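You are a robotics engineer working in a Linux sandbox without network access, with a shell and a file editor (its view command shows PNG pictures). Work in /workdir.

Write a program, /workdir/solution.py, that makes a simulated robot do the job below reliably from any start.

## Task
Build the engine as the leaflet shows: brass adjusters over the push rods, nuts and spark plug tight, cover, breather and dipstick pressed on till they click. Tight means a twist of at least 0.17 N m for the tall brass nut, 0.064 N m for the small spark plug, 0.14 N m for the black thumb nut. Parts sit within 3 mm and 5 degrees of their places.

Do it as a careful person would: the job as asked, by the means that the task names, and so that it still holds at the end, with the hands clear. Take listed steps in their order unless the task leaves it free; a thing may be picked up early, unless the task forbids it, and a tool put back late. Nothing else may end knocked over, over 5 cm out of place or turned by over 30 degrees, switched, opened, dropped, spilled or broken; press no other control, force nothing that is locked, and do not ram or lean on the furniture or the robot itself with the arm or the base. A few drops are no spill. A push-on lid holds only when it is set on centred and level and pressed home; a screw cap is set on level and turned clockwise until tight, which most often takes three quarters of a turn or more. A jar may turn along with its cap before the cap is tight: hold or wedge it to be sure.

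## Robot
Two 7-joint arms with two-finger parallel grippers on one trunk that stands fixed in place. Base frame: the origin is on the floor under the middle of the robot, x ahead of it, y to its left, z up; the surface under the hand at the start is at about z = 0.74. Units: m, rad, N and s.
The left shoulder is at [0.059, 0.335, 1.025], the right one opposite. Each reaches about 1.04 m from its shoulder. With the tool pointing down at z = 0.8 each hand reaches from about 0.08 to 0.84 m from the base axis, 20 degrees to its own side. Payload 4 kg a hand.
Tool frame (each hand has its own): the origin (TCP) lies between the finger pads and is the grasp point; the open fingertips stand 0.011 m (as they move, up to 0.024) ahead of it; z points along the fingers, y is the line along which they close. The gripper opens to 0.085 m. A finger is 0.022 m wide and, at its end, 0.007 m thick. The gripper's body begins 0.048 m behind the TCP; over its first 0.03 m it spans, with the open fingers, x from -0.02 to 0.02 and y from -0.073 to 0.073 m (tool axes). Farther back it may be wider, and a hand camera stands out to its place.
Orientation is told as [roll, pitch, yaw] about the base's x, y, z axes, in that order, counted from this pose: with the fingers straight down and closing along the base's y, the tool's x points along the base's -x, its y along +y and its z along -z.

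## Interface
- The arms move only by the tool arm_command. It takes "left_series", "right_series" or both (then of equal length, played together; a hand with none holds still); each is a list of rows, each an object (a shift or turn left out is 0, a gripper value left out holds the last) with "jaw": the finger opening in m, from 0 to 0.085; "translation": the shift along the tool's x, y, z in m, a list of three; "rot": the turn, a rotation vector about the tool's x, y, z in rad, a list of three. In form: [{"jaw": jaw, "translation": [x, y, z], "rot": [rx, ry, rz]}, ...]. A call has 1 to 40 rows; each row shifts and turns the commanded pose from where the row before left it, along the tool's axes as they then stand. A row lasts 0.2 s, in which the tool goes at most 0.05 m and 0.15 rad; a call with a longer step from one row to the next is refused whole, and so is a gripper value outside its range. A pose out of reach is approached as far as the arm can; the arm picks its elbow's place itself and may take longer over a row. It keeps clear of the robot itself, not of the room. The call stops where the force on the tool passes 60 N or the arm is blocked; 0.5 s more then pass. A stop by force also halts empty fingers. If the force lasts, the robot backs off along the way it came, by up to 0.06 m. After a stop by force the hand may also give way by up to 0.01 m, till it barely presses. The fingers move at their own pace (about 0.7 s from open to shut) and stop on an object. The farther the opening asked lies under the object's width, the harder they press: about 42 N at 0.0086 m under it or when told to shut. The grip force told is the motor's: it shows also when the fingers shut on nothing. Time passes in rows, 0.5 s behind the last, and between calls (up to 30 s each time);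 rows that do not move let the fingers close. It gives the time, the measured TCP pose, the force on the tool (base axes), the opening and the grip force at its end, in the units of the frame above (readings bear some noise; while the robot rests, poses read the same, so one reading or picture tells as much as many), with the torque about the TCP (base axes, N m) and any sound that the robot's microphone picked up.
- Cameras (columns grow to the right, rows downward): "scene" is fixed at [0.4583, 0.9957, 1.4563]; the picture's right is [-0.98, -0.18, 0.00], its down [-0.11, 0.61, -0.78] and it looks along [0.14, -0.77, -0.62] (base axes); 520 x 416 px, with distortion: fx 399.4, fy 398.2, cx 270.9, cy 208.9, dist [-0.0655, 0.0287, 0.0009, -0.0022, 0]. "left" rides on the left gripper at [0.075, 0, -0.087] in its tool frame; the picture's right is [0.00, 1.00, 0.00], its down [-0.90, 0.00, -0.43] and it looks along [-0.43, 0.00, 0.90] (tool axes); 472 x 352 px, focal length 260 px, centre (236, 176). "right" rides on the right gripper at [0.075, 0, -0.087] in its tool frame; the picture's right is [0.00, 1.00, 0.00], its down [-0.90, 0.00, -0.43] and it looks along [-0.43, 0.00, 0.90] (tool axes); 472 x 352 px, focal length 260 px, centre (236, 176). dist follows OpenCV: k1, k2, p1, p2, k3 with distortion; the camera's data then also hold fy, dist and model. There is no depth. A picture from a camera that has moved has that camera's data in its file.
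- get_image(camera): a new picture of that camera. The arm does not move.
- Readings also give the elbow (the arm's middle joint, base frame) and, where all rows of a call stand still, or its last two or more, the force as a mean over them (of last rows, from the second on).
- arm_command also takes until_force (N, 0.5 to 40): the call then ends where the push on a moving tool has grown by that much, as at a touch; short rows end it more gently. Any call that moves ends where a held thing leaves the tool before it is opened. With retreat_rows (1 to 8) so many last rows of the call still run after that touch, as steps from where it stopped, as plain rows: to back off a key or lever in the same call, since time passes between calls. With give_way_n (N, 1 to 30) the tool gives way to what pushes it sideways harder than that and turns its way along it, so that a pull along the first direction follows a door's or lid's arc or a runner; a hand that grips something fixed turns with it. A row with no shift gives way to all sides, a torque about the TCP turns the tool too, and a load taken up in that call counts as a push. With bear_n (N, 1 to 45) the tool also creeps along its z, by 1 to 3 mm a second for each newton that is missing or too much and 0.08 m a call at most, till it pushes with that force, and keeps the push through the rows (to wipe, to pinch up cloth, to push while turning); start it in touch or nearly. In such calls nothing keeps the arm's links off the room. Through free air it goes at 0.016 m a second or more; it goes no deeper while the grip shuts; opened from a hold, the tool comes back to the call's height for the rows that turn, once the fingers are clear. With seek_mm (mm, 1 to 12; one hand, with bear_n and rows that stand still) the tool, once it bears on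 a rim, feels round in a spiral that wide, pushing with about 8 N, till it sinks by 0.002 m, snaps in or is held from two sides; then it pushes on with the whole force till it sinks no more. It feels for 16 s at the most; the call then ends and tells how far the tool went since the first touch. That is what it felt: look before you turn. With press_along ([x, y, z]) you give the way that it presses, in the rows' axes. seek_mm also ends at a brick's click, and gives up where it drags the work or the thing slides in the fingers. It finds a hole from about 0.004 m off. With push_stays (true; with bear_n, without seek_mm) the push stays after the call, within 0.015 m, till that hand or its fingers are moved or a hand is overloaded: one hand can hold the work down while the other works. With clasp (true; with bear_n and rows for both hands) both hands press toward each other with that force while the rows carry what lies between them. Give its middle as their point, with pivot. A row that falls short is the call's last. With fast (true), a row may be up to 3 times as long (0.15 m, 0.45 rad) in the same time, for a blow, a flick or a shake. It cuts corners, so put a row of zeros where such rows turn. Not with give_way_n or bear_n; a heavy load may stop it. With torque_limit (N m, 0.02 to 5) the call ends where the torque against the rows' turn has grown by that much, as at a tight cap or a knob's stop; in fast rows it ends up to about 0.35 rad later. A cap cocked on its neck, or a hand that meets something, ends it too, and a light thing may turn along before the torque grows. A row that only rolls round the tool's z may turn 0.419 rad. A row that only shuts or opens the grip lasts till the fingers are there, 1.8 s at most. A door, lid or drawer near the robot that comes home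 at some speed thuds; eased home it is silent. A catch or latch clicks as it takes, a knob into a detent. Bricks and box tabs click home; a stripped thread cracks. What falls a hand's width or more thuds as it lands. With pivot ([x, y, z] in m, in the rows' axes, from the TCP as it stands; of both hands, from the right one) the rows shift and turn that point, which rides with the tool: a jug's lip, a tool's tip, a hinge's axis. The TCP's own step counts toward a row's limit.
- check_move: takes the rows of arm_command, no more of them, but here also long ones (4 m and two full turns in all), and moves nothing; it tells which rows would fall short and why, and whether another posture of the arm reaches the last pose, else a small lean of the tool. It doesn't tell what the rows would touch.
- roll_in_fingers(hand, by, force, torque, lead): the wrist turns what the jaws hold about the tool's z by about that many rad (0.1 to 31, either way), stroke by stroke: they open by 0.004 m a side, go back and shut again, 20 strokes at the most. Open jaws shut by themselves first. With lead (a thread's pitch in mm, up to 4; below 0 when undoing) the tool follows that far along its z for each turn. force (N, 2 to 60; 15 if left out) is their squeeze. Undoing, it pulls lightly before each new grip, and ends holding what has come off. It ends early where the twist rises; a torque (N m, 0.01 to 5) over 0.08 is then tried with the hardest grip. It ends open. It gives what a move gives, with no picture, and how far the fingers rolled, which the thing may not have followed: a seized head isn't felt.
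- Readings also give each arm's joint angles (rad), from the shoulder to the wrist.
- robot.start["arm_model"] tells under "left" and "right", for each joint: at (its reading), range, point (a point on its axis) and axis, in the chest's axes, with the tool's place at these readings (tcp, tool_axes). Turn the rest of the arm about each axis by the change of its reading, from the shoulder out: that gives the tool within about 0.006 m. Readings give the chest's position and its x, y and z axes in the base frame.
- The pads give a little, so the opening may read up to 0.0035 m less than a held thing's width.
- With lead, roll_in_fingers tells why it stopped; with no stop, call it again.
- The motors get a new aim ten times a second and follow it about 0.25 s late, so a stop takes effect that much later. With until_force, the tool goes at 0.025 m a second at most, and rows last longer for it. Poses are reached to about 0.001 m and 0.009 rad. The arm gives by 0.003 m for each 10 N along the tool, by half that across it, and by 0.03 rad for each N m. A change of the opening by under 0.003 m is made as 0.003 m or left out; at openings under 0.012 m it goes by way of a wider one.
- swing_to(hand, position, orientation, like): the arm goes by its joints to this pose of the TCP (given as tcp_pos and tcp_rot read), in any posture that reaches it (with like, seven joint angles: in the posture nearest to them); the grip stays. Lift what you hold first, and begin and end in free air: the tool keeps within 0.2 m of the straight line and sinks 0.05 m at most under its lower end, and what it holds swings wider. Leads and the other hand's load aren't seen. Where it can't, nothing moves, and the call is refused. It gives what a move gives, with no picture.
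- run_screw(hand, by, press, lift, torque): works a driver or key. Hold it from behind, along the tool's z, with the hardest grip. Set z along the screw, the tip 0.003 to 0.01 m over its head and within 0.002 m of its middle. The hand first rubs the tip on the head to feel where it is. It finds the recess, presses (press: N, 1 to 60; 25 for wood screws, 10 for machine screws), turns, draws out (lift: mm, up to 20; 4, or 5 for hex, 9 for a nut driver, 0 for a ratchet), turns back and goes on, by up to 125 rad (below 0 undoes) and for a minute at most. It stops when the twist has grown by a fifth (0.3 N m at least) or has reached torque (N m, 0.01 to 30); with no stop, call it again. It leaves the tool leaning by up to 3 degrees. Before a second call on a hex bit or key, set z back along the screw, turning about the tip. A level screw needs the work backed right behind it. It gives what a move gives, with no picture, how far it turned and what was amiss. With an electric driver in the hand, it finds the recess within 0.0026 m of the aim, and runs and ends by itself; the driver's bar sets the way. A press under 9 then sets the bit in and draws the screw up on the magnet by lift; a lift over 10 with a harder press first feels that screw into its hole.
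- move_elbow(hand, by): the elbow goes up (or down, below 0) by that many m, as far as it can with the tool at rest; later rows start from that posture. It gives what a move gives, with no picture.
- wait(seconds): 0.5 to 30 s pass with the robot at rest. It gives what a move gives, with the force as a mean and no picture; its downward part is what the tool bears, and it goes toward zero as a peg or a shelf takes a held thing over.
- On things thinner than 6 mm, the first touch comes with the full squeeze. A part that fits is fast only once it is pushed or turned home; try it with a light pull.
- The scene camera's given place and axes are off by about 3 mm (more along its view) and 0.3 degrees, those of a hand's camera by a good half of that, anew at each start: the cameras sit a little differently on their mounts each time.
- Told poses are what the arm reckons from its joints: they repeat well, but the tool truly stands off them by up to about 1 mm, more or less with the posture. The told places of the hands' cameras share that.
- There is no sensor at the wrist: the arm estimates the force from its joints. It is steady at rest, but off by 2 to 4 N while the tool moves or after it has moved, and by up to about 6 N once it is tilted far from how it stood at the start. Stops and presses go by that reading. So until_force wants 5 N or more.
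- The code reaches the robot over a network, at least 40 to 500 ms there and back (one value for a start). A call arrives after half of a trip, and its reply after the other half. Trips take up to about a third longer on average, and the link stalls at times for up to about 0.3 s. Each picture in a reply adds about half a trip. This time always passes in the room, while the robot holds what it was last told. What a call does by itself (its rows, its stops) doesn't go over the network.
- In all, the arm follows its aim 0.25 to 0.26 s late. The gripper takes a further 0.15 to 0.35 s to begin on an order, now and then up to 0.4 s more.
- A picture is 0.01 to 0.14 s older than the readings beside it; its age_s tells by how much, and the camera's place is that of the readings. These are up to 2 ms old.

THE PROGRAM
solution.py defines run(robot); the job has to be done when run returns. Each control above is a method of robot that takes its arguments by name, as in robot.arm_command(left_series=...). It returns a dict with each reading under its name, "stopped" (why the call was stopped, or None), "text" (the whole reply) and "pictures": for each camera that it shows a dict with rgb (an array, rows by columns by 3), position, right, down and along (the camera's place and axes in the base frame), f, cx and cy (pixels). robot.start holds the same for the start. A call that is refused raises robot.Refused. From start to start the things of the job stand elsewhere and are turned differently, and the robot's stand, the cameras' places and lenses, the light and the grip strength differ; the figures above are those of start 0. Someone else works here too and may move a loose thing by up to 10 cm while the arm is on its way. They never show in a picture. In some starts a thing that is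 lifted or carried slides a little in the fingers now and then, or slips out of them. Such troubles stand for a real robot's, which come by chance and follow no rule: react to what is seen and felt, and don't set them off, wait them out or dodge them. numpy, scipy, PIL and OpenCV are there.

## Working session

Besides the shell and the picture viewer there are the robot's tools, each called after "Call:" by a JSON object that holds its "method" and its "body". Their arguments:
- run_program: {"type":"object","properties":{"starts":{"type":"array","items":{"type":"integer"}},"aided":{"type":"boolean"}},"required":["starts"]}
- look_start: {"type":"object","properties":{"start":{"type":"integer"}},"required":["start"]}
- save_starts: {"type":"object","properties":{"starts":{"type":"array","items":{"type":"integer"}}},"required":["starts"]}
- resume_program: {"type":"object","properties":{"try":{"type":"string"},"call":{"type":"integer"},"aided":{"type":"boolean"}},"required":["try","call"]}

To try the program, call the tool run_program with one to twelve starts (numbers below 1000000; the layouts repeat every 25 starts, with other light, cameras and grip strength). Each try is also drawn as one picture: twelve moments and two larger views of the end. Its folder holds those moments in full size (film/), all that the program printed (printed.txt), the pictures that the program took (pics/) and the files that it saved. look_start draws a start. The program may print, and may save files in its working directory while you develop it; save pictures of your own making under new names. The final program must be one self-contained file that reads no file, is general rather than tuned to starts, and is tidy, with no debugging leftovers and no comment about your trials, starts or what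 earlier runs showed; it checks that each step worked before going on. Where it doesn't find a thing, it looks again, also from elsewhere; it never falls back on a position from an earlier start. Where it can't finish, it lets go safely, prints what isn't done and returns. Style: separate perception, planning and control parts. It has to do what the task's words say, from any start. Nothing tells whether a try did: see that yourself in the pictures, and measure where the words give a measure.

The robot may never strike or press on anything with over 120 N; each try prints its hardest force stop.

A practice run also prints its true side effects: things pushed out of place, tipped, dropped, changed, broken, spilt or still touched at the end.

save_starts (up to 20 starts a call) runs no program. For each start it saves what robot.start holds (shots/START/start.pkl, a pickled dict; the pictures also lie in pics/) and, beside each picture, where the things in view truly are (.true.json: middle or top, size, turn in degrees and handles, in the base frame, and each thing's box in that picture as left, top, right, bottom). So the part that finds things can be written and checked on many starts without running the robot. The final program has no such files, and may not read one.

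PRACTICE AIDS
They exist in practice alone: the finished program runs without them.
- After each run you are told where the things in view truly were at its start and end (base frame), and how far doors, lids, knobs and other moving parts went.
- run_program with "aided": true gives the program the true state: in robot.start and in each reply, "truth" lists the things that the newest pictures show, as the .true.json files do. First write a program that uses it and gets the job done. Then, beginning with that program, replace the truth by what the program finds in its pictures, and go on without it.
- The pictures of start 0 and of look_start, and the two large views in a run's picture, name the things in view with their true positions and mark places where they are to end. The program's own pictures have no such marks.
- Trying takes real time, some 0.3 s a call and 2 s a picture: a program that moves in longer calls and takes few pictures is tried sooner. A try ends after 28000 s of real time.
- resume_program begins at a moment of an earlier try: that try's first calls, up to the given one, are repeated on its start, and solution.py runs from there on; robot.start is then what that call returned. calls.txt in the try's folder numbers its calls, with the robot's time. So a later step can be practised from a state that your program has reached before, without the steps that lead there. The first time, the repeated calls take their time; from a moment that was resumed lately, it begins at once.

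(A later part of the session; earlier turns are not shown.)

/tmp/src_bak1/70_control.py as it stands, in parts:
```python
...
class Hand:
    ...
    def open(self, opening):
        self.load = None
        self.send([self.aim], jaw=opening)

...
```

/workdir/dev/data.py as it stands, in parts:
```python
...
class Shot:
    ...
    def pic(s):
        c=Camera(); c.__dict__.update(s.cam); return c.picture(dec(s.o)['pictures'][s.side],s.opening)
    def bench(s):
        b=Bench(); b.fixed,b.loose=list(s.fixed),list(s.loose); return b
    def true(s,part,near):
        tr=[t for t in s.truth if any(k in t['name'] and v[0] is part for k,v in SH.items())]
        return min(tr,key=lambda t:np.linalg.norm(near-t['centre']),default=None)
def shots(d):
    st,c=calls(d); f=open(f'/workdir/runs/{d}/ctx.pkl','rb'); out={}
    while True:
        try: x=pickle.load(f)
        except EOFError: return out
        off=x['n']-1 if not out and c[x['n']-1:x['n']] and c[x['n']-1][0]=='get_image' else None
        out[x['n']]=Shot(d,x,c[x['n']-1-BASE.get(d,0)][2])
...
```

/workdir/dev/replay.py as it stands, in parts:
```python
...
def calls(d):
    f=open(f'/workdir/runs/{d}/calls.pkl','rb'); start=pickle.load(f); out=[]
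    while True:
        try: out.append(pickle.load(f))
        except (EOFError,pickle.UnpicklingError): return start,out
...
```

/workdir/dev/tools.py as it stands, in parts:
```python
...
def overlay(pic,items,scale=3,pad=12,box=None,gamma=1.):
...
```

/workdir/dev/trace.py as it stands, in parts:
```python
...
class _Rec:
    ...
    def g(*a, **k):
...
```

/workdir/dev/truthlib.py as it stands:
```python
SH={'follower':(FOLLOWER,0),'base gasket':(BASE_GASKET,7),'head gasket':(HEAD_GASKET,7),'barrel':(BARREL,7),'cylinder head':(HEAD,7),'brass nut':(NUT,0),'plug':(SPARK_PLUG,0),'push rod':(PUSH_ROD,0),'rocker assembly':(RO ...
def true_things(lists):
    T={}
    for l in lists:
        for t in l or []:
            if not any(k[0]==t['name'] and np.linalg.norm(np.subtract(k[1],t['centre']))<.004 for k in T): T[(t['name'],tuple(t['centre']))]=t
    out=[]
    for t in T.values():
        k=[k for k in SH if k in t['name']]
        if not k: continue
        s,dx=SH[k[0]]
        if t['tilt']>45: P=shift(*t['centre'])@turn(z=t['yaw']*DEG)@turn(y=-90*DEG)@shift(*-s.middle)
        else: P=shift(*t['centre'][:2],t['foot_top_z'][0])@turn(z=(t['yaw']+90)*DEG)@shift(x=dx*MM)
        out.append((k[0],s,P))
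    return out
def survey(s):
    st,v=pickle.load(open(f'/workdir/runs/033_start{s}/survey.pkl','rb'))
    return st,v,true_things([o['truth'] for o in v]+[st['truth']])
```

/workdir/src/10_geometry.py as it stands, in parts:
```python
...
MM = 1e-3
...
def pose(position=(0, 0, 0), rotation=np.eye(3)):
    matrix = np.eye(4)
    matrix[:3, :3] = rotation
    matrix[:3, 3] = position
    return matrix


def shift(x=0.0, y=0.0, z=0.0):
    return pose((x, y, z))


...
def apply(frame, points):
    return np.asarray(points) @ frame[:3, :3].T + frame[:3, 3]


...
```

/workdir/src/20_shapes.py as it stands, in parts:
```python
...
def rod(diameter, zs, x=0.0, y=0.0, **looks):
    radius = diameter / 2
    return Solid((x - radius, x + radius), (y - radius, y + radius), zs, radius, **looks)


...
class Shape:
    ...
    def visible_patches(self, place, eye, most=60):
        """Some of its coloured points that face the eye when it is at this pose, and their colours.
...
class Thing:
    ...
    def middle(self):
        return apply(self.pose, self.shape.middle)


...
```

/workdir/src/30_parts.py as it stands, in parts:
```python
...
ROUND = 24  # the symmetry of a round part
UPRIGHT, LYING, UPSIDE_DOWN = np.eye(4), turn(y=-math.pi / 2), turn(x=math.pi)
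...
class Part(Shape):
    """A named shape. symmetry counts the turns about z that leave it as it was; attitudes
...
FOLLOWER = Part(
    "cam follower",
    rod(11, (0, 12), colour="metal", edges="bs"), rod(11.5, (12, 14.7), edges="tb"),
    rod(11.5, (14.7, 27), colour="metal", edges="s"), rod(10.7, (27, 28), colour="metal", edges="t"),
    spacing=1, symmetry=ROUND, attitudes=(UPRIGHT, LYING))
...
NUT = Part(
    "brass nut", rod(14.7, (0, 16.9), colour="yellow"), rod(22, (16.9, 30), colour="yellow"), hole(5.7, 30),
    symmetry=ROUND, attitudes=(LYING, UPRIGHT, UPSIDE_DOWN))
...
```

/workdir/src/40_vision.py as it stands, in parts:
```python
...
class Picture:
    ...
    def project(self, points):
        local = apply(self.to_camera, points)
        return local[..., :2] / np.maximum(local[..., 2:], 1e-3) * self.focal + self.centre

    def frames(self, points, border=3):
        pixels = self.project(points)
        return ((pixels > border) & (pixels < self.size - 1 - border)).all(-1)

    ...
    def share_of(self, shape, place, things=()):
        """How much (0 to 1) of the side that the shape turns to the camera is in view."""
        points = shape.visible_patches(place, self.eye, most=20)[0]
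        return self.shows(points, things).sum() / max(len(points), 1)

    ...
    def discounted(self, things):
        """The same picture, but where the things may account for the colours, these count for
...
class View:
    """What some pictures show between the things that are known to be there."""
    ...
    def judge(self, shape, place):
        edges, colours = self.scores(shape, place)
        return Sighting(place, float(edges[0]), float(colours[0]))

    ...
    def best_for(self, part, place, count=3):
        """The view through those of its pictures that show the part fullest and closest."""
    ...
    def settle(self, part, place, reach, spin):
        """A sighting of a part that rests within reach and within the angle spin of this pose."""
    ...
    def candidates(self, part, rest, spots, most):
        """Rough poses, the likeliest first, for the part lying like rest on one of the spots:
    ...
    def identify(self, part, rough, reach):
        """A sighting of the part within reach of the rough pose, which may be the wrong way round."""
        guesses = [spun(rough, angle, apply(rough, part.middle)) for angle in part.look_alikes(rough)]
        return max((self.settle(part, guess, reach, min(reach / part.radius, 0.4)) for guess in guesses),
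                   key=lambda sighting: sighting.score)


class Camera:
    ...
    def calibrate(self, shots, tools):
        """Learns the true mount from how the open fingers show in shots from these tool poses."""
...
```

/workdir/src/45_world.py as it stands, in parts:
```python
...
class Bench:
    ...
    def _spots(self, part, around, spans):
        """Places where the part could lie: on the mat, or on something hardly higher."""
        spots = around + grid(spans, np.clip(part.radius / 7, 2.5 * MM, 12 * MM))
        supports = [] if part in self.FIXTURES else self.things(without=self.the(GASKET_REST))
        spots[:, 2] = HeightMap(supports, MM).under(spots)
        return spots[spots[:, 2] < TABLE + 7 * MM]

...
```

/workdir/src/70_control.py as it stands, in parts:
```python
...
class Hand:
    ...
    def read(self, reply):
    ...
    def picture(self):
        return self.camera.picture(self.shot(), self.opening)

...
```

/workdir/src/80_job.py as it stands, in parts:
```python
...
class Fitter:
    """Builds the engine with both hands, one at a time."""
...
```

```bash
cd /workdir; sed -n '/===== 10/,$p' runs/037_start107/log.txt | cut -c1-150 | grep -v "refine\|choose\|drift"
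```

```text
 382   831 fit ===== 10 spark plug
 387   844   review -> spark plug True moved [ 0.1 -0.3  0. ] 0deg score 0.77 T[-0.4  0.   0. ] tilt 0/0
 387   844   pick_up spark plug right [695.8 -196.8 811.4]150/15 > [595.4 98.5 963.4]-165/15 final c0.3 w12 p14,14
 388   846       ! move_elbow ['by 0.05']
 391   849    review -> spark plug True moved [0.2 0.1 0. ] 0deg score 0.81 T[-0.3  0.1  0. ] tilt 0/0
 395   857    grasp -> w 12.0 off [0.6 0.4 -0.3](-0.1 0.1 -0.2)
 396   860   insert 
 399   864    sight_load -> 0.43/0.40 mid [-0.2 -0.   0.1] turn [-0. -0. -0.] T[-0.8  0.6 -0. ] tilt 0/0
 399   864    ease_in mouth [596.2 100.1 970.1]-165/15 bottom 964.1
 403   871     _feel_for_hole first [ 0.1  0.5 -0.3]
 405   874      _tap -> [ 0.9 -3.1] z-rim 0.0
 407   877      _tap -> [-0.2 -0.2] z-rim -3.3
 409   881    ease_in -> at [ 0.  -0.3] rel bottom 0.1
 412   884   sight_at -> spark plug 0.79 (0.63/1.00) off [-0.6 -0.1 5.4](-0.1 0.3 -0.0) T[-0.9 -1.4  0.4] tilt 0/0
 412   884  is_in_place -> True
 412   884   screw_on 
 412   884    come_over left[599.6 99.7 964.0]150/0
 420   965       ! roll_in_fingers ['fingers rolled: 14.992', 'strokes: 6']
 421  1035       ! roll_in_fingers ['fingers rolled: 14.992', 'strokes: 6']
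 422  1058       ! roll_in_fingers ['fingers rolled: 1.239', 'strokes: 3', 'stopped: the twist at the wrist rose to the torque asked for']
 423  1070       ! roll_in_fingers ['fingers rolled: 0.035', 'strokes: 2', 'stopped: the twist at the wrist rose to the torque asked for']
 423  1070    screw -> (31.258000000000003, True) [600.4 100.2 962.9]
 424  1071 fit ===== 11 push rod
 429  1083   review -> push rod True moved [0.  0.5 0. ] 0deg score 0.71 T[-0.2  0.6  0. ] tilt 0/0
 429  1083   review -> push rod True moved [-0.  0.  0.] 0deg score 0.73 T[-0.3  0.6  0. ] tilt 0/0
 429  1083   pick_up push rod right [695.6 -289.8 843.7]-120/30 > [518.1 110.1 954.7]-180/30 final c1.7 w6 p14,9
 432  1087    review -> push rod True moved [-0.4 -0.   0. ] 0deg score 0.55 T[-0.6  0.5  0. ] tilt 0/0
 436  1094    grasp -> w 6.0 off [-0.4 -0.3 -0.1](-0.1 0.0 0.0)
 437  1097   insert 
 440  1102    sight_load -> 0.37/1.00 mid [-0.  0. -0.] turn [-0.  0. -0.] T[0.  0.2 0.1] tilt 0/0
 440  1102    ease_in mouth [517.9 111.4 1003.7]-180/30 bottom 947.8
 444  1116    ease_in -> at [1.3 0.1] rel bottom -0.4
 447  1120   sight_at -> push rod 0.49 (0.24/1.00) off [0.1 -0.4 -0.1](0.1 0.1 0.0) T[-1.3 -2.4 -0.1] tilt 1/0
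 454  1136   sight_at -> push rod 0.52 (0.27/1.00) off [0.1 -0.4 1.1](0.1 0.1 0.0) T[-1.2 -2.3  1.1] tilt 1/0
 454  1136  is_in_place -> True
 454  1136 fit ===== 12 push rod
 459  1148   review -> push rod True moved [-0.5 -0.1  0. ] 0deg score 0.77 T[-1.   0.4  0. ] tilt 0/0
 459  1148   pick_up push rod right [694.8 -247.9 843.7]-120/30 > [518.1 89.1 954.7]-180/30 final c1.7 w6 p14,9
 462  1152    review -> push rod True moved [ 0.2 -0.   0. ] 0deg score 0.67 T[-0.8  0.4  0. ] tilt 0/0
 466  1161    grasp -> w 6.0 off [-0.7 0.4 -0.6](-0.2 0.0 0.0)
 467  1164   insert 
 470  1168    sight_load -> 0.31/1.00 mid [0.2 0.2 0.2] turn [-0.  0. -0.] T[-0.9  0.5 -0.2] tilt 1/0
 470  1168    ease_in mouth [516.9 90.5 1003.9]180/30 bottom 947.8
 474  1182    ease_in -> at [-0.1 -0.3] rel bottom -0.5
 477  1186   sight_at -> push rod 0.58 (0.34/1.00) off [-0.0 0.5 -0.2](-0.0 0.0 0.0) T[-0.4 -0.3 -0.2] tilt 1/0
 477  1186  is_in_place -> True
 477  1186 fit ===== 13 rocker
 478  1188      ! move_elbow ['by 0.04']
 483  1202   review -> rocker True moved [ 0.8 -0.2  0. ] 0deg score 0.76 T[-0.2 -0.6  0.2] tilt 0/0
 483  1202   pick_up rocker left [464.0 -15.5 783.4]155/0 > [554.6 99.6 952.4]0/0 final c4.1 w28 p14,5
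 486  1205    review -> rocker True moved [ 0.3 -0.2  0. ] 0deg score 0.75 T[ 0.1 -0.8  0.2] tilt 0/0
 490  1213    grasp -> w 28.4 off [-0.4 -0.1 0.4](-0.2 -0.1 0.1)
 491  1215   insert 
 494  1221    sight_load -> 0.58/0.96 mid [ 0.2 -0.   0.3] turn [ 0.  0. -0.] T[-0.4 -0.3  0.7] tilt 0/0
 494  1221    ease_in mouth [555.4 100.2 991.3]0/0 bottom 948.3
 498  1235    ease_in -> at [-0.  -0.4] rel bottom -0.1
 501  1239   sight_at -> rocker 0.70 (0.52/0.95) off [-0.1 -0.2 0.4](0.1 0.1 -0.2) T[-1.  -0.6  0.6] tilt 0/0
 501  1239  is_in_place -> True
 501  1239 fit ===== 14 thumb nut
 504  1245   review -> thumb nut True moved [ 0.3 -0.8  0. ] 0deg score 0.90 T[ 0.  -0.7  0. ] tilt 0/0
 504  1245   pick_up thumb nut left [721.9 82.5 766.2]105/15 > [546.5 103.8 969.2]105/15 final c0.3 w22 p14,14
 507  1248    review -> thumb nut True moved [-0.1  0.   0. ] 0deg score 0.92 T[-0.1 -0.7  0. ] tilt 0/0
 511  1257    grasp -> w 21.6 off [-0.2 0.0 0.8](0.3 -0.0 0.0)
 512  1259   insert 
 515  1263    sight_load -> 0.49/1.00 mid [-0.4 -0.  -0.1] turn [-0. -0.  0.] T[-0.6  0.   0.6] tilt 0/0
 515  1263    ease_in mouth [546.6 103.7 973.4]105/15 bottom 968.4
 519  1270    ease_in -> at [0.  0.5] rel bottom 0.2
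 522  1274   sight_at -> thumb nut 0.67 (0.44/1.00) off [-0.4 1.1 1.0](-0.0 -0.0 -0.0) T[-0.8  0.7 -5. ] tilt 0/0
 522  1274  is_in_place -> True
 522  1274   screw_on 
 522  1274    come_over left[547.6 99.6 969.8]135/0
 528  1345       ! roll_in_fingers ['fingers rolled: 14.992', 'strokes: 6']
 529  1417       ! roll_in_fingers ['fingers rolled: 14.992', 'strokes: 6']
 530  1467       ! roll_in_fingers ['fingers rolled: 7.732', 'strokes: 5', 'stopped: the twist at the wrist rose to the torque asked for']
 531  1479       ! roll_in_fingers ['fingers rolled: 0.035', 'strokes: 2', 'stopped: the twist at the wrist rose to the torque asked for']
 531  1479    screw -> (37.751, True) [546.8 101.1 967.6]
 532  1481 fit ===== 15 rocker cover
 537  1491   review -> rocker cover True moved [0.3 0.4 0. ] 0deg score 0.91 T[-0.6 -0.1  0.5] tilt 0/0
 537  1491   pick_up rocker cover right [537.9 -366.2 789.4]-96/15 > [543.5 99.6 964.9]-180/15 final c1.4 w48 p14,14
 540  1494    review -> rocker cover True moved [0.2 0.4 0. ] 0deg score 0.92 T[-0.4  0.4  0.5] tilt 0/0
 544  1503    grasp -> w 48.0 off [0.1 0.2 -0.4](-0.1 -0.1 -0.1)
 545  1505   insert 
 548  1510    sight_load -> 0.84/1.00 mid [ 0.8  0.  -0.3] turn [ 0. -0.  0.] T[-0.2  0.7  0.2] tilt 0/0
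 548  1510    ease_in mouth [542.7 100.4 970.4]-180/15 bottom 964.9
 552  1520    ease_in -> at [ 0.1 -0.2] rel bottom 2.0
 555  1523   sight_at -> rocker cover 0.92 (0.85/1.00) off [-0.3 -0.0 1.6](-0.1 -0.0 0.2) T[ 0.3 -0.4  0.1] tilt 0/0
 555  1523  is_in_place -> True
 555  1523   press_on 
 555  1523    come_over left[547.6 99.6 984.2]150/0
 564  1549      ! arm_command ['heard: snap']
 565  1551 fit ===== 16 dipstick
 570  1562   review -> dipstick True moved [0.8 0.2 0. ] 0deg score 0.69 
 570  1562   pick_up dipstick right [426.0 -278.1 766.8]-96/-30 > [542.1 -25.0 857.4]-75/60 final c4.1 w19 p14,14
 573  1566    review -> dipstick True moved [-0.9 -0.1  0. ] 3deg score 0.74 
 578  1577    grasp -> w 19.2 off [1.0 -1.0 -0.2](0.2 -0.2 0.3)
 579  1579   insert 
 580  1581       ! move_elbow ['by 0.03']
 583  1585    sight_load -> 0.45/1.00 mid [0.1 0.1 0.3] turn [-0.  0. -0.] 
 583  1585    ease_in mouth [541.8 -24.7 865.1]-75/60 bottom 858.4
 586  1594    ease_in -> at [-0.2  0.3] rel bottom -1.0
 589  1598   sight_at -> dipstick 0.87 (0.75/1.00) off [0.1 -0.2 -0.9](0.2 -0.1 -0.0) 
 589  1598  is_in_place -> True
 589  1598   press_on 
 589  1598    come_over left[537.7 -8.4 879.9]135/0
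 600  1627      ! arm_command ['heard: snap']
 601  1629 fit ===== 17 breather
 606  1642   review -> breather True moved [-0.3  0.1  0. ] 0deg score 0.70 
 606  1642   pick_up breather right [597.5 -130.2 777.8]180/15 > [596.7 -11.3 849.1]-135/15 final c0.4 w28 p14,14
 609  1645    review -> breather True moved [ 0.1 -0.   0. ] 0deg score 0.76 
 613  1654    grasp -> w 28.4 off [0.1 -0.3 -0.3](0.2 0.3 -0.0)
 614  1656   insert 
 617  1659    sight_load -> 0.52/1.00 mid [ 0.3 -0.   0.2] turn [-0.  0. -0.] 
 617  1659    ease_in mouth [596.6 -11.3 858.1]-135/15 bottom 849.4
 621  1666    ease_in -> at [0.1 0.2] rel bottom -0.2
 624  1670   sight_at -> breather 0.78 (0.62/0.98) off [0.1 0.2 0.4](0.1 -0.3 0.0) 
 624  1670  is_in_place -> True
 624  1670   press_on 
 624  1670    come_over left[599.7 -8.3 864.2]135/0
 636  1701      ! arm_command ['heard: snap']
 639  1710 END real 2499 cpu 108
```

```bash
cd /workdir; head -40 runs/037_start106/log.txt | cut -c1-170; echo; sed -n '/===== 11/,$p' runs/037_start111/log.txt | head -32 | cut -c1-170
```

```text
   0     0 swing_home right
   1     9 swing_home left
   2    14  survey 
   9    27      ! move_elbow ['by 0.07']
  48   124  refine -> crankcase by [-0.1  0.4  0. ] 
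  48   124 get_acquainted -> crankcase [570.4 50.4 740.0]; leaflet [779.2 352.3 741.0]; rack [700.0 -269.6 740.0]; gasket rest [700.3 355.1 740.0]; base gasket [704.3 280
  48   124 fit ===== 0 cam follower
  48   124   choose -> cam follower left [315.5 -265.2 777.7]-150/30 > [519.2 58.7 848.7]-165/30 final c1.8 w12 p14,9
  51   130   review -> cam follower True moved [-1.2 -1.4  0. ] 0deg score 0.48 T[-0.4 -1.4  0. ] tilt 0/0
  51   130   pick_up cam follower left [313.4 -264.6 777.7]-165/30 > [519.2 58.7 848.7]-165/30 final c1.6 w12 p14,9
  54   134    review -> cam follower True moved [ 0.9 -0.1  0. ] 0deg score 0.79 T[ 0.5 -1.4  0. ] tilt 0/0
  54   134    refine -> cam follower by [-0.1  0.   0. ] T[ 0.4 -1.4  0. ] tilt 0/0
  56   137       ! arm_command ['left hand out of reach, approached as far as the arm can: row 7 (row 7: the arm would meet the other arm; short by 0.004 m and 0.0 rad)']
  57   138       ! arm_command ['left hand out of reach, approached as far as the arm can: row 1 (row 1: the arm would meet the other arm; short by 0.004 m and 0.0 rad)']
  58   142     TROUBLE in grasp Trouble the fingers met something at the cam follower
  60   145  is_in_place -> False
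  63   148   take_stock [ 314.2 -264.6  740. ] ['cam follower']
  63   148    search -> cam follower [322.4 -261.8 740.0] tilt 0 T[ 0.4 -0.8  0. ] tilt 0/0
  63   148   choose -> cam follower left [314.2 -259.6 777.7]165/30 > [518.9 60.9 848.7]-180/30 final c1.6 w12 p14,9
  66   152   review -> cam follower True moved [-2.6  0.7  0. ] 0deg score 0.49 T[-2.2 -0.   0. ] tilt 0/0
  66   152   pick_up cam follower left [311.6 -258.8 777.7]165/30 > [518.9 60.9 848.7]-180/30 final c1.6 w12 p14,9
  69   155    review -> cam follower True moved [ 2.3 -1.2  0. ] 0deg score 0.85 T[ 0.1 -1.2  0. ] tilt 0/0
  69   155    refine -> cam follower by [0. 0. 0.] T[ 0.2 -1.2  0. ] tilt 0/0
  73   163    grasp -> w 12.0 off [-0.2 0.2 -0.1](0.3 -0.2 0.2)
  74   165   insert 
  77   169    sight_load -> 0.39/1.00 mid [-0.3  0.  -0. ] turn [-0. -0. -0.] T[-0.3  0.1 -0.1] tilt 0/0
  77   169    drift -> crankcase [-0.1 -0.7  0.7] -0.05deg
  77   169    ease_in mouth [518.9 60.2 858.5]180/30 bottom 848.0
  80   175    ease_in -> at [ 0.  -0.5] rel bottom 0.0
  83   178   drift -> crankcase [-0.1 -0.6  0.7] -0.03deg
  83   178   sight_at -> cam follower 0.68 (0.47/1.00) off [-0.6 -0.5 0.6](0.0 -0.1 0.0) T[-0.2  0.4  0.6] tilt 1/0
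  83   178  is_in_place -> True
  83   178 fit ===== 1 cam follower
  83   178   choose -> cam follower left [771.8 229.8 785.4]180/15 > [516.5 36.9 853.2]-165/15 final c4.8 w12 p9,5
  87   184   review -> cam follower True moved [8.1 7.9 0. ] 0deg score 0.51 T[264.2 177.7 -59.8] tilt 1/0
  87   184   TROUBLE in carry Trouble there is no room to grip the cam follower
  87   184    TROUBLE in choose Trouble no cam follower is in sight and within reach
  87   184  is_in_place -> False
  87   184    TROUBLE in choose Trouble no cam follower is in sight and within reach
  87   184  is_in_place -> False

 325   758 fit ===== 11 push rod
 325   758   choose -> push rod right [694.9 -191.7 843.7]-120/30 > [519.0 210.4 954.7]180/30 final c1.7 w6 p14,9
 330   769    refine -> push rod by [1.  1.8 0. ] T[0.1 0.4 0. ] tilt 0/0
 330   769   review -> push rod True moved [1.  1.8 0. ] 0deg score 0.71 T[0.1 0.4 0. ] tilt 0/0
 330   769    refine -> push rod by [-0.  0.  0.] T[0.2 0.4 0. ] tilt 0/0
 330   769   review -> push rod True moved [-0.  0.  0.] 0deg score 0.67 T[0.2 0.4 0. ] tilt 0/0
 330   769   review -> dipstick True moved [0.3 1.2 0. ] 2deg score 0.68 
 330   769   pick_up push rod right [695.9 -189.9 843.7]-120/30 > [519.0 210.4 954.7]180/30 final c1.7 w6 p14,9
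 333   772     refine -> push rod by [-0.1 -0.2  0. ] T[0.1 0.2 0. ] tilt 0/0
 333   772    review -> push rod True moved [-0.1 -0.2  0. ] 0deg score 0.65 T[0.1 0.2 0. ] tilt 0/0
 333   772    refine -> push rod by [0.  0.2 0. ] T[0.1 0.3 0. ] tilt 0/0
 337   780    grasp -> w 6.0 off [0.1 0.2 -0.4](-0.0 0.1 -0.4)
 338   782   insert 
 341   786    sight_load -> 0.41/0.84 mid [-0.3 -0.2 -0.2] turn [ 0. -0.  0.] T[-0.6  0.2 -0. ] tilt 0/0
 341   786    drift -> cylinder head [-0.8  0.8  0.1] -0.01deg
 341   786    ease_in mouth [518.4 211.1 1004.2]180/30 bottom 947.8
 345   800    ease_in -> at [1.4 0.2] rel bottom -0.2
 348   803   drift -> cylinder head [-1.2  1.1  0.1] -0.09deg
 348   803   sight_at -> push rod 0.55 (0.30/1.00) off [1.1 0.0 -0.1](-0.0 0.3 0.0) T[ 1.8 -0.5 -0.1] tilt 1/0
 348   803  is_in_place -> True
 348   803 fit ===== 12 push rod
 348   803   choose -> push rod right [692.0 -138.5 843.7]165/30 > [518.9 189.4 954.7]180/30 final c1.6 w6 p14,9
 351   808    refine -> push rod by [-0.2  0.1  0. ] T[-0.1  0.5  0. ] tilt 0/0
 351   808   review -> push rod True moved [-0.2  0.1  0. ] 0deg score 0.75 T[-0.1  0.5  0. ] tilt 0/0
 351   808   pick_up push rod right [691.8 -138.3 843.7]165/30 > [518.9 189.4 954.7]180/30 final c1.6 w6 p14,9
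 354   811     refine -> push rod by [-0.2  0.2  0. ] T[-0.2  0.7  0. ] tilt 0/0
 354   811    review -> push rod False moved [-0.2  0.2  0. ] 0deg score 0.33 T[-0.2  0.7  0. ] tilt 0/0
 354   811    TROUBLE in pick_up Trouble the push rod is not where it was
 354   811  is_in_place -> False
 357   814   take_stock [ 699.8 -140.3  740. ] ['push rod']
 357   814    search -> push rod [699.8 -140.3 745.0] tilt 0 T[-0.2  0.7  0. ] tilt 0/0
 357   814   choose -> push rod right [691.6 -138.1 843.7]165/30 > [518.9 189.4 954.7]180/30 final c1.6 w6 p14,9
```

```bash
cd /workdir; grep -n -B3 -A1 "not where" runs/037_start107/log.txt | cut -c1-160 | head -24; echo; sed -n '/===== 3/,/===== 4/p' runs/037_start0/log.txt | grep -v "refine\|choose\|drift" | cut -c1-150 | head -20;  sed -n '/===== 8/,$p' runs/037_start0/log.txt | grep -v "refine\|choose\|drift" | cut -c1-150 | head -42
```

```text
143- 252   529   review -> brass nut True moved [-0.   0.2  0. ] 0deg score 0.73 T[-1.   0.2 -0.1] tilt 90/90
144- 252   529   pick_up brass nut right [399.9 -82.5 766.3]-90/-45 > [599.6 44.3 943.3]-90/45 final c3.2 w22 p14,14
145- 255   534    review -> brass nut False moved [0. 0. 0.] 0deg score 0.32 T[-1.   0.2 -0.1] tilt 90/90
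146: 255   534    TROUBLE in pick_up Trouble the brass nut is not where it was
147- 255   534  is_in_place -> False
--
152- 265   565   review -> brass nut True moved [-0.3  0.1  0. ] 2deg score 0.75 T[-0.7  0.3 -0.1] tilt 90/90
153- 265   565   pick_up brass nut right [400.3 -82.4 766.3]-90/-45 > [599.6 44.3 943.3]-90/45 final c3.2 w22 p14,14
154- 268   570    review -> brass nut False moved [0. 0. 0.] 0deg score 0.34 T[-0.7  0.3 -0.1] tilt 90/90
155: 268   570    TROUBLE in pick_up Trouble the brass nut is not where it was
156- 268   570  is_in_place -> False
--
160- 278   600   review -> brass nut True moved [-0.4  0.3  0. ] 0deg score 0.76 T[-0.7  0.3 -0.1] tilt 90/90
161- 278   600   pick_up brass nut right [400.3 -82.4 766.3]-90/-45 > [599.6 44.3 943.3]-90/45 final c3.2 w22 p14,14
162- 281   606    review -> brass nut False moved [0. 0. 0.] 0deg score 0.36 T[-0.7  0.3 -0.1] tilt 90/90
163: 281   606    TROUBLE in pick_up Trouble the brass nut is not where it was
164- 281   606  is_in_place -> False
--
169- 292   638   review -> brass nut True moved [0.6 0.4 0. ] 1deg score 0.75 T[-0.4  0.3 -0.1] tilt 90/90
170- 292   638   pick_up brass nut right [400.7 -82.4 766.3]-90/-45 > [599.6 44.3 943.3]-90/45 final c3.2 w22 p14,14
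171- 295   643    review -> brass nut False moved [0. 0. 0.] 0deg score 0.33 T[-0.4  0.3 -0.1] tilt 90/90
172: 295   643    TROUBLE in pick_up Trouble the brass nut is not where it was
173- 295   643  is_in_place -> False
--

 122   255 fit ===== 3 barrel
 125   262   review -> barrel True moved [0.8 0.  0. ] 0deg score 0.90 T[ 0.2 -0.3  0. ] tilt 0/0
 125   262   pick_up barrel left [406.4 248.8 802.0]-99/0 > [543.6 99.6 883.5]90/0 final c0.6 w15 p6,6
 128   265    review -> barrel True moved [-0.   0.3  0. ] 0deg score 0.87 T[ 0.1 -0.   0. ] tilt 0/0
 132   273    grasp -> w 14.8 off [0.2 0.1 0.2](0.0 0.0 0.3)
 133   275   insert 
 135   277       ! arm_command ['heard: thud', 'stopped in row 8 (left hand): the held thing left the tool; the commanded pose is now the measured one
 135   277     TROUBLE in _fly Trouble the barrel slipped out
 135   277  is_in_place -> False
 140   290   take_stock [437.3 221.6 740. ] ['barrel']
 140   290    search -> barrel [467.4 257.7 740.0] tilt 0 T[-0.1  2.3 -3. ] tilt 4/0
 145   306   review -> barrel True moved [-1.3 -1.6  0. ] 0deg score 0.77 T[-1.4  0.7 -3. ] tilt 4/0
 145   306   pick_up barrel left [482.9 235.6 802.0]-141/0 > [543.6 99.6 883.5]90/0 final c0.5 w15 p6,6
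 148   310    review -> barrel True moved [0.4 0.6 0. ] 0deg score 0.77 T[-1.   1.3 -3. ] tilt 4/0
 152   318    grasp -> w 14.8 off [0.7 0.8 -0.9](-0.7 0.1 -0.2)
 153   320   insert 
 156   324    sight_load -> 0.29/1.00 mid [ 0.1 -0.  -0.2] turn [-0. -0.  0.] T[ 0.3  1.4 -4.9] tilt 1/1
 156   324    ease_in mouth [542.7 99.7 979.7]90/0 bottom 884.2
 161   346    ease_in -> at [0.4 0.1] rel bottom -1.8
 164   349   sight_at -> barrel 0.84 (0.72/0.98) off [-0.6 -0.0 0.9](0.5 0.1 0.6) T[-0.4 -0.7  1.4] tilt 0/0
 262   529 fit ===== 8 brass nut
 263   533      ! move_elbow ['by 0.08']
 268   546   review -> brass nut True moved [-0.1 -0.2  0. ] 1deg score 0.68 T[-0.8 -0.2 -0.1] tilt 90/90
 268   546   pick_up brass nut left [741.9 92.3 767.1]-175/15 > [324.7 -100.0 767.1]180/15 aside c5.9 w22 p14,14
 271   550    review -> brass nut True moved [-0.2 -0.2  0. ] 0deg score 0.67 T[-0.9 -0.3 -0.1] tilt 90/90
 275   557    grasp -> w 21.8 off [0.4 -0.5 -0.1](-0.0 0.0 0.2)
 276   560   set_down [305.0 -100.0 750.9](127.3 -0.0 127.3)
 278   562       ! arm_command ['heard: thud', 'stopped in row 6 (left hand): the held thing left the tool; the commanded pose is now the measured one
 278   562     TROUBLE in _fly Trouble the brass nut slipped out
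 278   562  is_in_place -> False
 281   565   take_stock [683.7  67.3 740. ] ['brass nut']
 281   565    review -> brass nut True moved [-0.   0.2  0. ] 0deg score 0.62 T[-0.4 -0.6 -0.1] tilt 90/90
 281   565    search -> brass nut [688.0 63.8 750.9] tilt 90 T[-0.5  0.3 -0.1] tilt 90/90
 286   581   review -> brass nut True moved [0.5 0.2 0. ] 1deg score 0.72 T[ 0.1 -0.4 -0.1] tilt 90/90
 286   581   pick_up brass nut right [748.0 -39.8 767.1]-145/15 > [397.7 4.0 767.1]-60/15 aside c6.2 w22 p14,14
 289   584    review -> brass nut True moved [-0.4  0.3  0. ] 0deg score 0.73 T[-0.2 -0.2 -0.1] tilt 90/90
 293   592    grasp -> w 21.8 off [0.7 0.3 0.2](-0.0 0.0 0.0)
 294   594   set_down [407.5 -13.0 750.9](-46.7 -80.9 -46.7)
 300   608  is_in_place -> False
 303   612   review -> brass nut True moved [0.2 0.4 0. ] 1deg score 0.74 T[ 0.2 -0.6 -0.1] tilt 90/90
 303   612   pick_up brass nut right [391.8 15.6 766.3]-61/-45 > [604.1 44.8 943.3]-75/45 final c3.2 w22 p14,14
 306   616    review -> brass nut False moved [0. 0. 0.] 0deg score 0.39 T[ 0.2 -0.6 -0.1] tilt 90/90
 306   616    TROUBLE in pick_up Trouble the brass nut is not where it was
 306   616  is_in_place -> False
 311   630   take_stock [400.2   0.4 740. ] ['brass nut']
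 311   630    review -> dipstick True moved [-1.1 -0.8  0. ] 2deg score 0.62 
 311   630    search -> brass nut [406.6 -12.8 750.9] tilt 90 T[-0.5 -0.6 -0.1] tilt 90/90
 316   646   review -> brass nut True moved [ 0.5 -0.   0. ] 1deg score 0.73 T[ 0.  -0.6 -0.1] tilt 90/90
 316   646   pick_up brass nut right [391.6 15.5 766.3]-61/-45 > [604.1 44.8 943.3]-75/45 final c3.2 w22 p14,14
 319   651    review -> brass nut False moved [0. 0. 0.] 0deg score 0.34 T[ 0.  -0.6 -0.1] tilt 90/90
 319   651    TROUBLE in pick_up Trouble the brass nut is not where it was
 319   651  is_in_place -> False
 324   664   take_stock [400.    0.4 740. ] ['brass nut']
 324   664    review -> dipstick True moved [0.3 1.  0. ] 3deg score 0.68 
 324   664    search -> brass nut [406.6 -12.6 750.9] tilt 90 T[-1.1 -0.8 -0.1] tilt 90/90
 329   680   review -> brass nut True moved [1.3 0.3 0. ] 2deg score 0.75 T[ 0.1 -0.5 -0.1] tilt 90/90
 329   680   pick_up brass nut right [391.7 15.6 766.3]-61/-45 > [604.1 44.8 943.3]-75/45 final c3.2 w22 p14,14
 332   685    review -> brass nut False moved [0. 0. 0.] 0deg score 0.38 T[ 0.1 -0.5 -0.1] tilt 90/90
 332   685    TROUBLE in pick_up Trouble the brass nut is not where it was
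 332   685  is_in_place -> False
 333   687      ! move_elbow ['by 0.03']
 338   700   take_stock [400.1   0.5 740. ] ['brass nut']
```

```bash
cd /workdir; cat > dev/show.py <<'EOF'
exec(open('/workdir/dev/data.py').read())
def tile(ims,cols=3,name='/tmp/s.png'):
    H=max(i.shape[0] for i in ims); W=max(i.shape[1] for i in ims)
    pad=[cv2.copyMakeBorder(i,0,H-i.shape[0],0,W-i.shape[1],0) for i in ims]; pad+=[np.zeros((H,W,3),np.uint8)]*(-len(pad)%cols)
    cv2.imwrite(name,np.vstack([np.hstack(pad[k:k+cols]) for k in range(0,len(pad),cols)])[...,::-1])
def near(s,part,xy): return min((t for t in s.loose if t.shape is part),key=lambda t:np.linalg.norm(t.middle[:2]-xy))
EOF
cat > /tmp/t3.py <<'EOF'
exec(open('/workdir/dev/show.py').read())
ims=[]
for d,n,part,xy in (('037_start107',255,NUT,(.4,-.08)),('037_start0',306,NUT,(.4,0)),('037_start106',87,FOLLOWER,(.77,.23))):
    s=shots(d)[n]; t=near(s,part,xy); j=View([s.pic]).judge(part,t.pose); print(d,n,j.edges,j.colours,s.pic.share_of(part,t.pose))
    ims.append(overlay(s.pic,[(part,t.pose)],scale=400,pad=50))
tile(ims)
EOF
python3 /tmp/t3.py
```

```text
037_start107 255 0.5409628939466412 0.18555215001106262 1.0
037_start0 306 0.5902746291387648 0.2541745603084564 1.0
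037_start106 87 -0.23036609478850864 0.0 1.0
```

View /tmp/s.png

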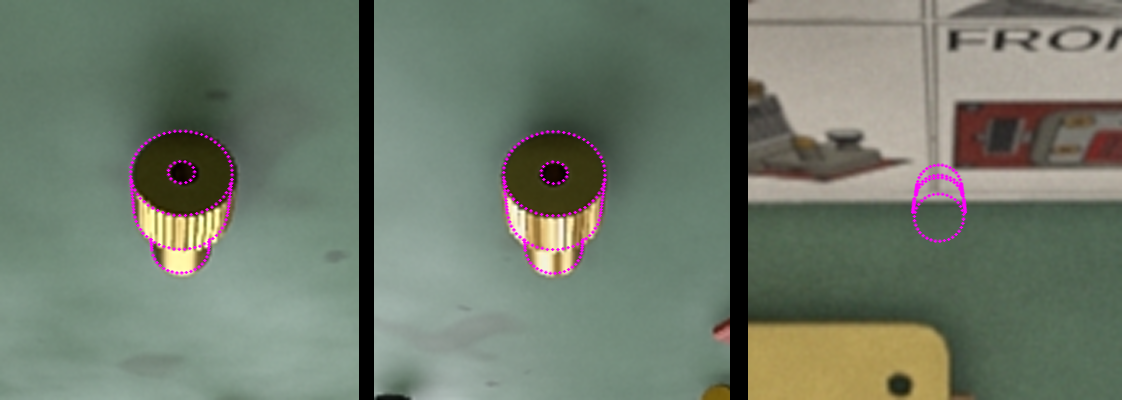

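```bash
cd /workdir; cat >> dev/show.py <<'EOF'
def first_survey(d):
    """Fitter, pictures of the first survey of a traced run"""
    st,c=calls(d)
    class R: Refused=KeyError; start=st
    f=Fitter(R()); pics=[]; got={h.side:([],[]) for h in f.hands}; H={h.side:h for h in f.hands}; truth=[st.get('truth')]
    for n,k,o in c:
        if 'left_tcp_pos' in o and n!='get_image': [h.read(o) for h in f.hands]
        if n=='get_image':
            got[k['camera']][0].append(dec(o)['pictures'][k['camera']]); got[k['camera']][1].append(H[k['camera']].pose); truth.append(o.get('truth'))
            if sum(len(g[0]) for g in got.values())==10: break
    for h in f.hands: h.camera.calibrate(*got[h.side]); pics+=[h.camera.picture(s,.085) for s in got[h.side][0]]
    return f,pics,true_things(truth)
EOF
cat > /tmp/t3.py <<'EOF'
exec(open('/workdir/dev/show.py').read())
f,pics,truth=first_survey('037_start106'); S=shots('037_start106'); b=S[51].bench(); b.loose=[t for t in b.loose if t.shape is not FOLLOWER]
P=shift(.616,-.084,.746); ims=[]
for p in pics:
    sh=p.share_of(FOLLOWER,P,b.things())
    if sh>0.2:
        j=View([p.discounted(b.things())],b.things()).settle(FOLLOWER,P,2*MM,0); print('%.2f %.2f/%.2f'%(sh,j.edges,j.colours)); ims.append(overlay(p,[(FOLLOWER,j.pose)],scale=280,pad=25))
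for n in (51,66,54):
    s=S[n]; ims.append(overlay(s.pic,[(FOLLOWER,shift(.322,-.261,.74))],scale=280,pad=25)); j=View([s.pic]).settle(FOLLOWER,shift(.322,-.261,.74),1*MM,0); print(n,j.edges,j.colours)
tile(ims,4)
things=b.things(); view=View([p.discounted(things) for p in pics],things); spots=b._spots(FOLLOWER,b.MIDDLE,b.SPANS)
for r in view.candidates(FOLLOWER,FOLLOWER.rests[0],spots,12):
    j=view.best_for(FOLLOWER,r).identify(FOLLOWER,r,7*MM); print(r[:3,3]*1e3,j.pose[:3,3]*1e3,'%.2f/%.2f'%(j.edges,j.colours))
s=shots('037_start107')[255]; t=near(s,NUT,(.4,-.08)); pts,col=NUT.visible_patches(t.pose,s.pic.eye); px=s.pic.project(pts).round().astype(int); rgb=s.pic.rgb[px[:,1],px[:,0]]+8; print(np.c_[np.log(rgb[:,0]/rgb[:,1]),np.log(rgb[:,2]/rgb[:,1])][::6].T*100, np.log((s.pic.rgb[100,100]+8)/(s.pic.rgb[100,100,1]+8))*100)
EOF
python3 /tmp/t3.py
```

```text
1.00 0.28/0.30
0.75 0.41/0.28
1.00 0.38/0.70
0.25 0.23/0.77
51 0.22969095030827308 1.0
66 0.29728630913628473 0.8255236148834229
54 0.6184111804496951 1.0
[ 322.5 -262.5  740. ] [ 322.8 -261.   740. ] 0.43/1.00
[782.5 155.  745.3] [783.7 153.8 745.3] 0.24/0.65
[780.  207.5 743.2] [783.2 206.4 743.2] 0.19/0.65
[780.  217.5 743.2] [783.1 229.  743.2] 0.25/0.65
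[780.  227.5 743.2] [783.1 229.7 743.2] 0.26/0.65
[780.  237.5 743.2] [783.4 251.8 743.2] 0.18/0.65
[780.  247.5 743.2] [783.4 251.8 743.2] 0.18/0.65
[780.  257.5 743.2] [783.2 265.6 743.2] 0.20/0.64
[780.  267.5 743.2] [783.1 266.9 743.2] 0.20/0.65
[780.  277.5 743.2] [783.1 266.9 743.2] 0.20/0.65
[780.  287.5 743.2] [782.9 276.  743.2] 0.18/0.65
[780.  297.5 743.2] [782.8 306.9 743.2] 0.18/0.65
[[   1.9    1.8   15.8    2.7    3.4    2.3    6.5    3.7    0.     7.1]
 [ -33.3 -103.   -69.3  -36.3  -82.4  -92.8  -41.  -102.6  -99.3  -43.6]] [-18.8   0.  -13.6]
```

View /tmp/s.png

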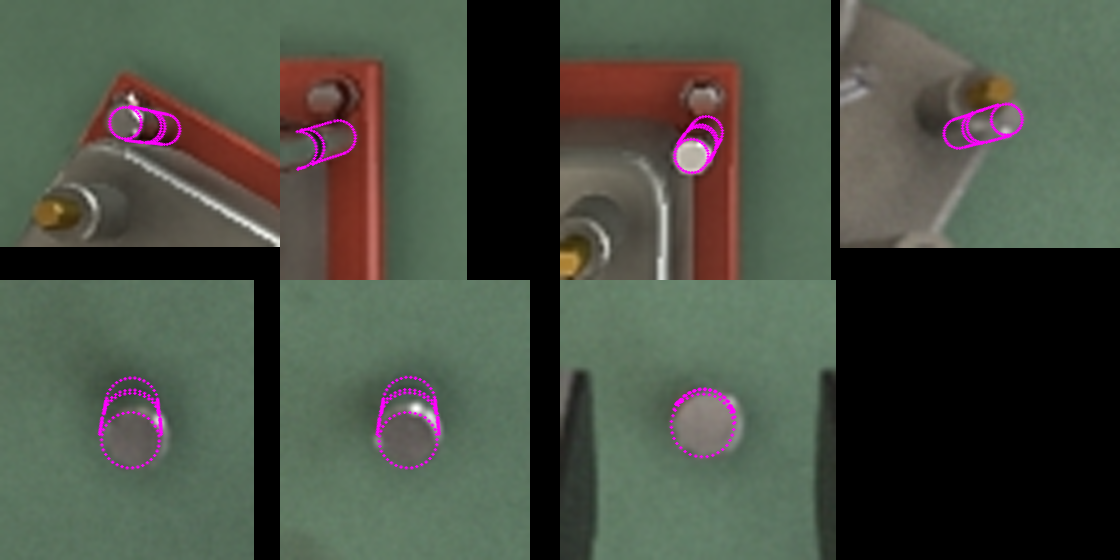

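```bash
cd /workdir; cat > /tmp/t4.py <<'EOF'
exec(open('/workdir/dev/show.py').read())
kw=dict(spacing=1, symmetry=ROUND, attitudes=(UPRIGHT, LYING))
V={'cur':FOLLOWER,
 'noring':Part('f',rod(11,(0,12),colour='metal',edges='bs'),rod(11.5,(12,27),colour='metal',edges='s'),rod(10.7,(27,28),colour='metal',edges='t'),**kw),
 'plain':Part('f',rod(11.6,(0,28),colour='metal',edges='tbs'),**kw),
 'ts':Part('f',rod(11.6,(0,28),colour='metal',edges='ts'),**kw),
 'ts11':Part('f',rod(11.6,(0,27),colour='metal',edges='s'),rod(10.7,(27,28),colour='metal',edges='t'),**kw),
 'upper':Part('f',rod(11.6,(0,10),colour='metal',edges=''),rod(11.6,(10,27),colour='metal',edges='s'),rod(11,(27,28),colour='metal',edges='t'),**kw)}
print(list(V))
for d in ('034_start25','035_start102','035_start104','037_start106','037_start107','037_start111','037_start0'):
    for n,s in shots(d).items():
        if s.part is FOLLOWER and s.stack[0] in('study','pick_up') and not s.load:
            ts=[t for t in s.loose if t.shape is FOLLOWER and s.pic.frames(t.middle)]
            if not ts: continue
            t=min(ts,key=lambda t:np.linalg.norm(s.pic.project(t.middle)-s.pic.centre)); tr=s.true(FOLLOWER,t.middle)
            things=[x for x in s.fixed+s.loose if x is not t]; txt=''
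            for k,sh in V.items():
                j=View([s.pic],things).settle(sh,t.pose,6*MM,.4); e=tr and np.linalg.norm((apply(j.pose,sh.middle)-tr['centre'])[:2])*1e3
                txt+=' | %.2f/%.2f %3.1f'%(j.edges,j.colours,min(e or -1,9.9))
            print(d[9:],n,s.stack[0][:4],'L' if abs(t.pose[2,2])<.5 else 'U',txt)
EOF
python3 /tmp/t4.py
```

```text
['cur', 'noring', 'plain', 'ts', 'ts11', 'upper']
25 31 stud U  | 0.36/1.00 1.5 | 0.32/1.00 1.0 | 0.34/1.00 0.9 | 0.35/1.00 0.9 | 0.33/1.00 1.4 | 0.41/1.00 1.6
25 33 pick U  | 0.60/1.00 1.0 | 0.63/1.00 0.9 | 0.67/1.00 1.0 | 0.66/1.00 1.0 | 0.64/1.00 1.0 | 0.65/1.00 1.0
25 49 stud U  | 0.43/1.00 1.0 | 0.47/1.00 0.6 | 0.50/1.00 0.1 | 0.54/1.00 0.1 | 0.52/1.00 0.3 | 0.54/1.00 0.2
25 51 pick U  | 0.61/1.00 1.0 | 0.62/1.00 0.9 | 0.62/1.00 0.5 | 0.66/1.00 0.5 | 0.63/1.00 1.0 | 0.69/1.00 0.4
102 33 stud U  | 0.66/1.00 0.9 | 0.68/1.00 0.9 | 0.71/1.00 1.2 | 0.71/1.00 1.2 | 0.68/1.00 0.9 | 0.71/1.00 0.9
102 35 pick U  | 0.43/1.00 0.4 | 0.40/1.00 0.9 | 0.43/1.00 0.5 | 0.41/1.00 0.6 | 0.40/1.00 0.5 | 0.43/1.00 0.9
102 139 stud U  | 0.82/1.00 0.9 | 0.80/1.00 0.8 | 0.76/1.00 1.2 | 0.76/1.00 1.2 | 0.80/1.00 0.8 | 0.81/1.00 1.1
102 141 pick U  | 0.43/1.00 0.7 | 0.34/1.00 0.5 | 0.36/1.00 0.6 | 0.41/1.00 1.3 | 0.31/1.00 1.0 | 0.35/1.00 0.9
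102 159 stud U  | 0.29/1.00 0.5 | 0.26/1.00 0.8 | 0.27/1.00 1.7 | 0.25/1.00 1.8 | 0.23/1.00 0.5 | 0.28/1.00 0.5
102 161 pick U  | 0.40/1.00 1.2 | 0.41/1.00 1.3 | 0.43/1.00 1.5 | 0.42/1.00 1.6 | 0.38/1.00 2.0 | 0.45/1.00 1.7
104 31 stud U  | 0.30/1.00 0.9 | 0.25/1.00 0.8 | 0.33/1.00 0.8 | 0.31/1.00 0.8 | 0.32/1.00 1.0 | 0.35/0.99 1.3
104 33 pick U  | 0.72/1.00 1.2 | 0.73/1.00 1.2 | 0.75/1.00 1.2 | 0.75/1.00 1.2 | 0.74/1.00 1.2 | 0.73/1.00 1.1
104 55 stud U  | 0.41/1.00 1.2 | 0.37/1.00 0.9 | 0.39/1.00 0.7 | 0.40/1.00 0.7 | 0.38/1.00 1.0 | 0.47/1.00 0.6
104 58 pick U  | 0.29/0.94 2.5 | 0.30/1.00 0.7 | 0.32/1.00 1.1 | 0.29/1.00 0.6 | 0.28/1.00 0.6 | 0.32/1.00 0.6
106 51 stud U  | 0.29/0.77 3.3 | 0.19/1.00 1.3 | 0.26/1.00 1.2 | 0.25/1.00 1.2 | 0.21/1.00 0.8 | 0.27/1.00 1.0
106 54 pick U  | 0.62/1.00 1.5 | 0.61/1.00 1.6 | 0.63/1.00 1.4 | 0.64/1.00 1.4 | 0.62/1.00 1.5 | 0.64/1.00 1.4
106 66 stud U  | 0.28/1.00 0.3 | 0.27/1.00 1.9 | 0.30/1.00 1.5 | 0.31/1.00 1.5 | 0.29/1.00 1.9 | 0.35/1.00 1.8
106 69 pick U  | 0.72/1.00 1.2 | 0.73/1.00 1.2 | 0.73/1.00 1.1 | 0.74/1.00 1.1 | 0.74/1.00 1.1 | 0.73/1.00 1.1
106 87 stud U  | 0.15/0.99 9.9 | 0.15/0.99 9.9 | 0.12/0.88 9.9 | 0.12/0.88 9.9 | 0.15/0.99 9.9 | 0.14/0.88 9.9
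107 54 stud U  | 0.24/1.00 1.0 | 0.20/1.00 1.6 | 0.23/1.00 1.2 | 0.21/1.00 1.0 | 0.17/1.00 1.0 | 0.22/1.00 1.9
107 57 pick U  | 0.59/1.00 1.3 | 0.61/1.00 1.3 | 0.61/1.00 1.3 | 0.63/1.00 1.3 | 0.62/1.00 1.2 | 0.62/1.00 1.2
107 81 stud U  | 0.25/1.00 1.7 | 0.31/1.00 1.4 | 0.33/1.00 1.1 | 0.34/1.00 1.1 | 0.22/1.00 1.8 | 0.35/1.00 1.3
107 84 pick U  | 0.37/1.00 1.0 | 0.34/1.00 1.0 | 0.37/1.00 0.7 | 0.37/1.00 0.7 | 0.35/1.00 1.1 | 0.38/1.00 0.8
111 49 stud U  | 0.37/1.00 1.6 | 0.31/1.00 0.9 | 0.33/1.00 0.5 | 0.35/1.00 0.6 | 0.34/1.00 1.5 | 0.43/1.00 1.5
111 52 pick U  | 0.44/0.98 2.0 | 0.36/1.00 1.6 | 0.33/0.92 2.1 | 0.38/1.00 0.4 | 0.40/1.00 1.5 | 0.44/1.00 0.3
111 74 stud U  | 0.25/1.00 0.3 | 0.25/1.00 1.2 | 0.32/1.00 2.1 | 0.34/1.00 2.1 | 0.26/1.00 2.6 | 0.42/1.00 1.5
111 77 pick U  | 0.36/1.00 1.0 | 0.39/1.00 1.0 | 0.42/1.00 1.5 | 0.45/1.00 1.5 | 0.42/1.00 1.0 | 0.49/1.00 1.1
0 53 stud U  | 0.37/1.00 0.9 | 0.33/1.00 0.8 | 0.37/1.00 0.7 | 0.38/1.00 0.7 | 0.38/1.00 0.9 | 0.43/1.00 1.0
0 56 pick U  | 0.36/1.00 0.1 | 0.41/1.00 0.1 | 0.44/1.00 0.1 | 0.46/1.00 0.1 | 0.43/1.00 0.2 | 0.45/1.00 0.2
0 74 stud U  | 0.45/1.00 0.7 | 0.56/1.00 0.1 | 0.58/1.00 0.5 | 0.63/1.00 0.5 | 0.61/1.00 0.3 | 0.58/1.00 0.5
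0 77 pick U  | 0.62/1.00 0.4 | 0.63/1.00 0.5 | 0.67/1.00 0.4 | 0.71/1.00 0.5 | 0.64/1.00 1.1 | 0.71/1.00 0.2
```

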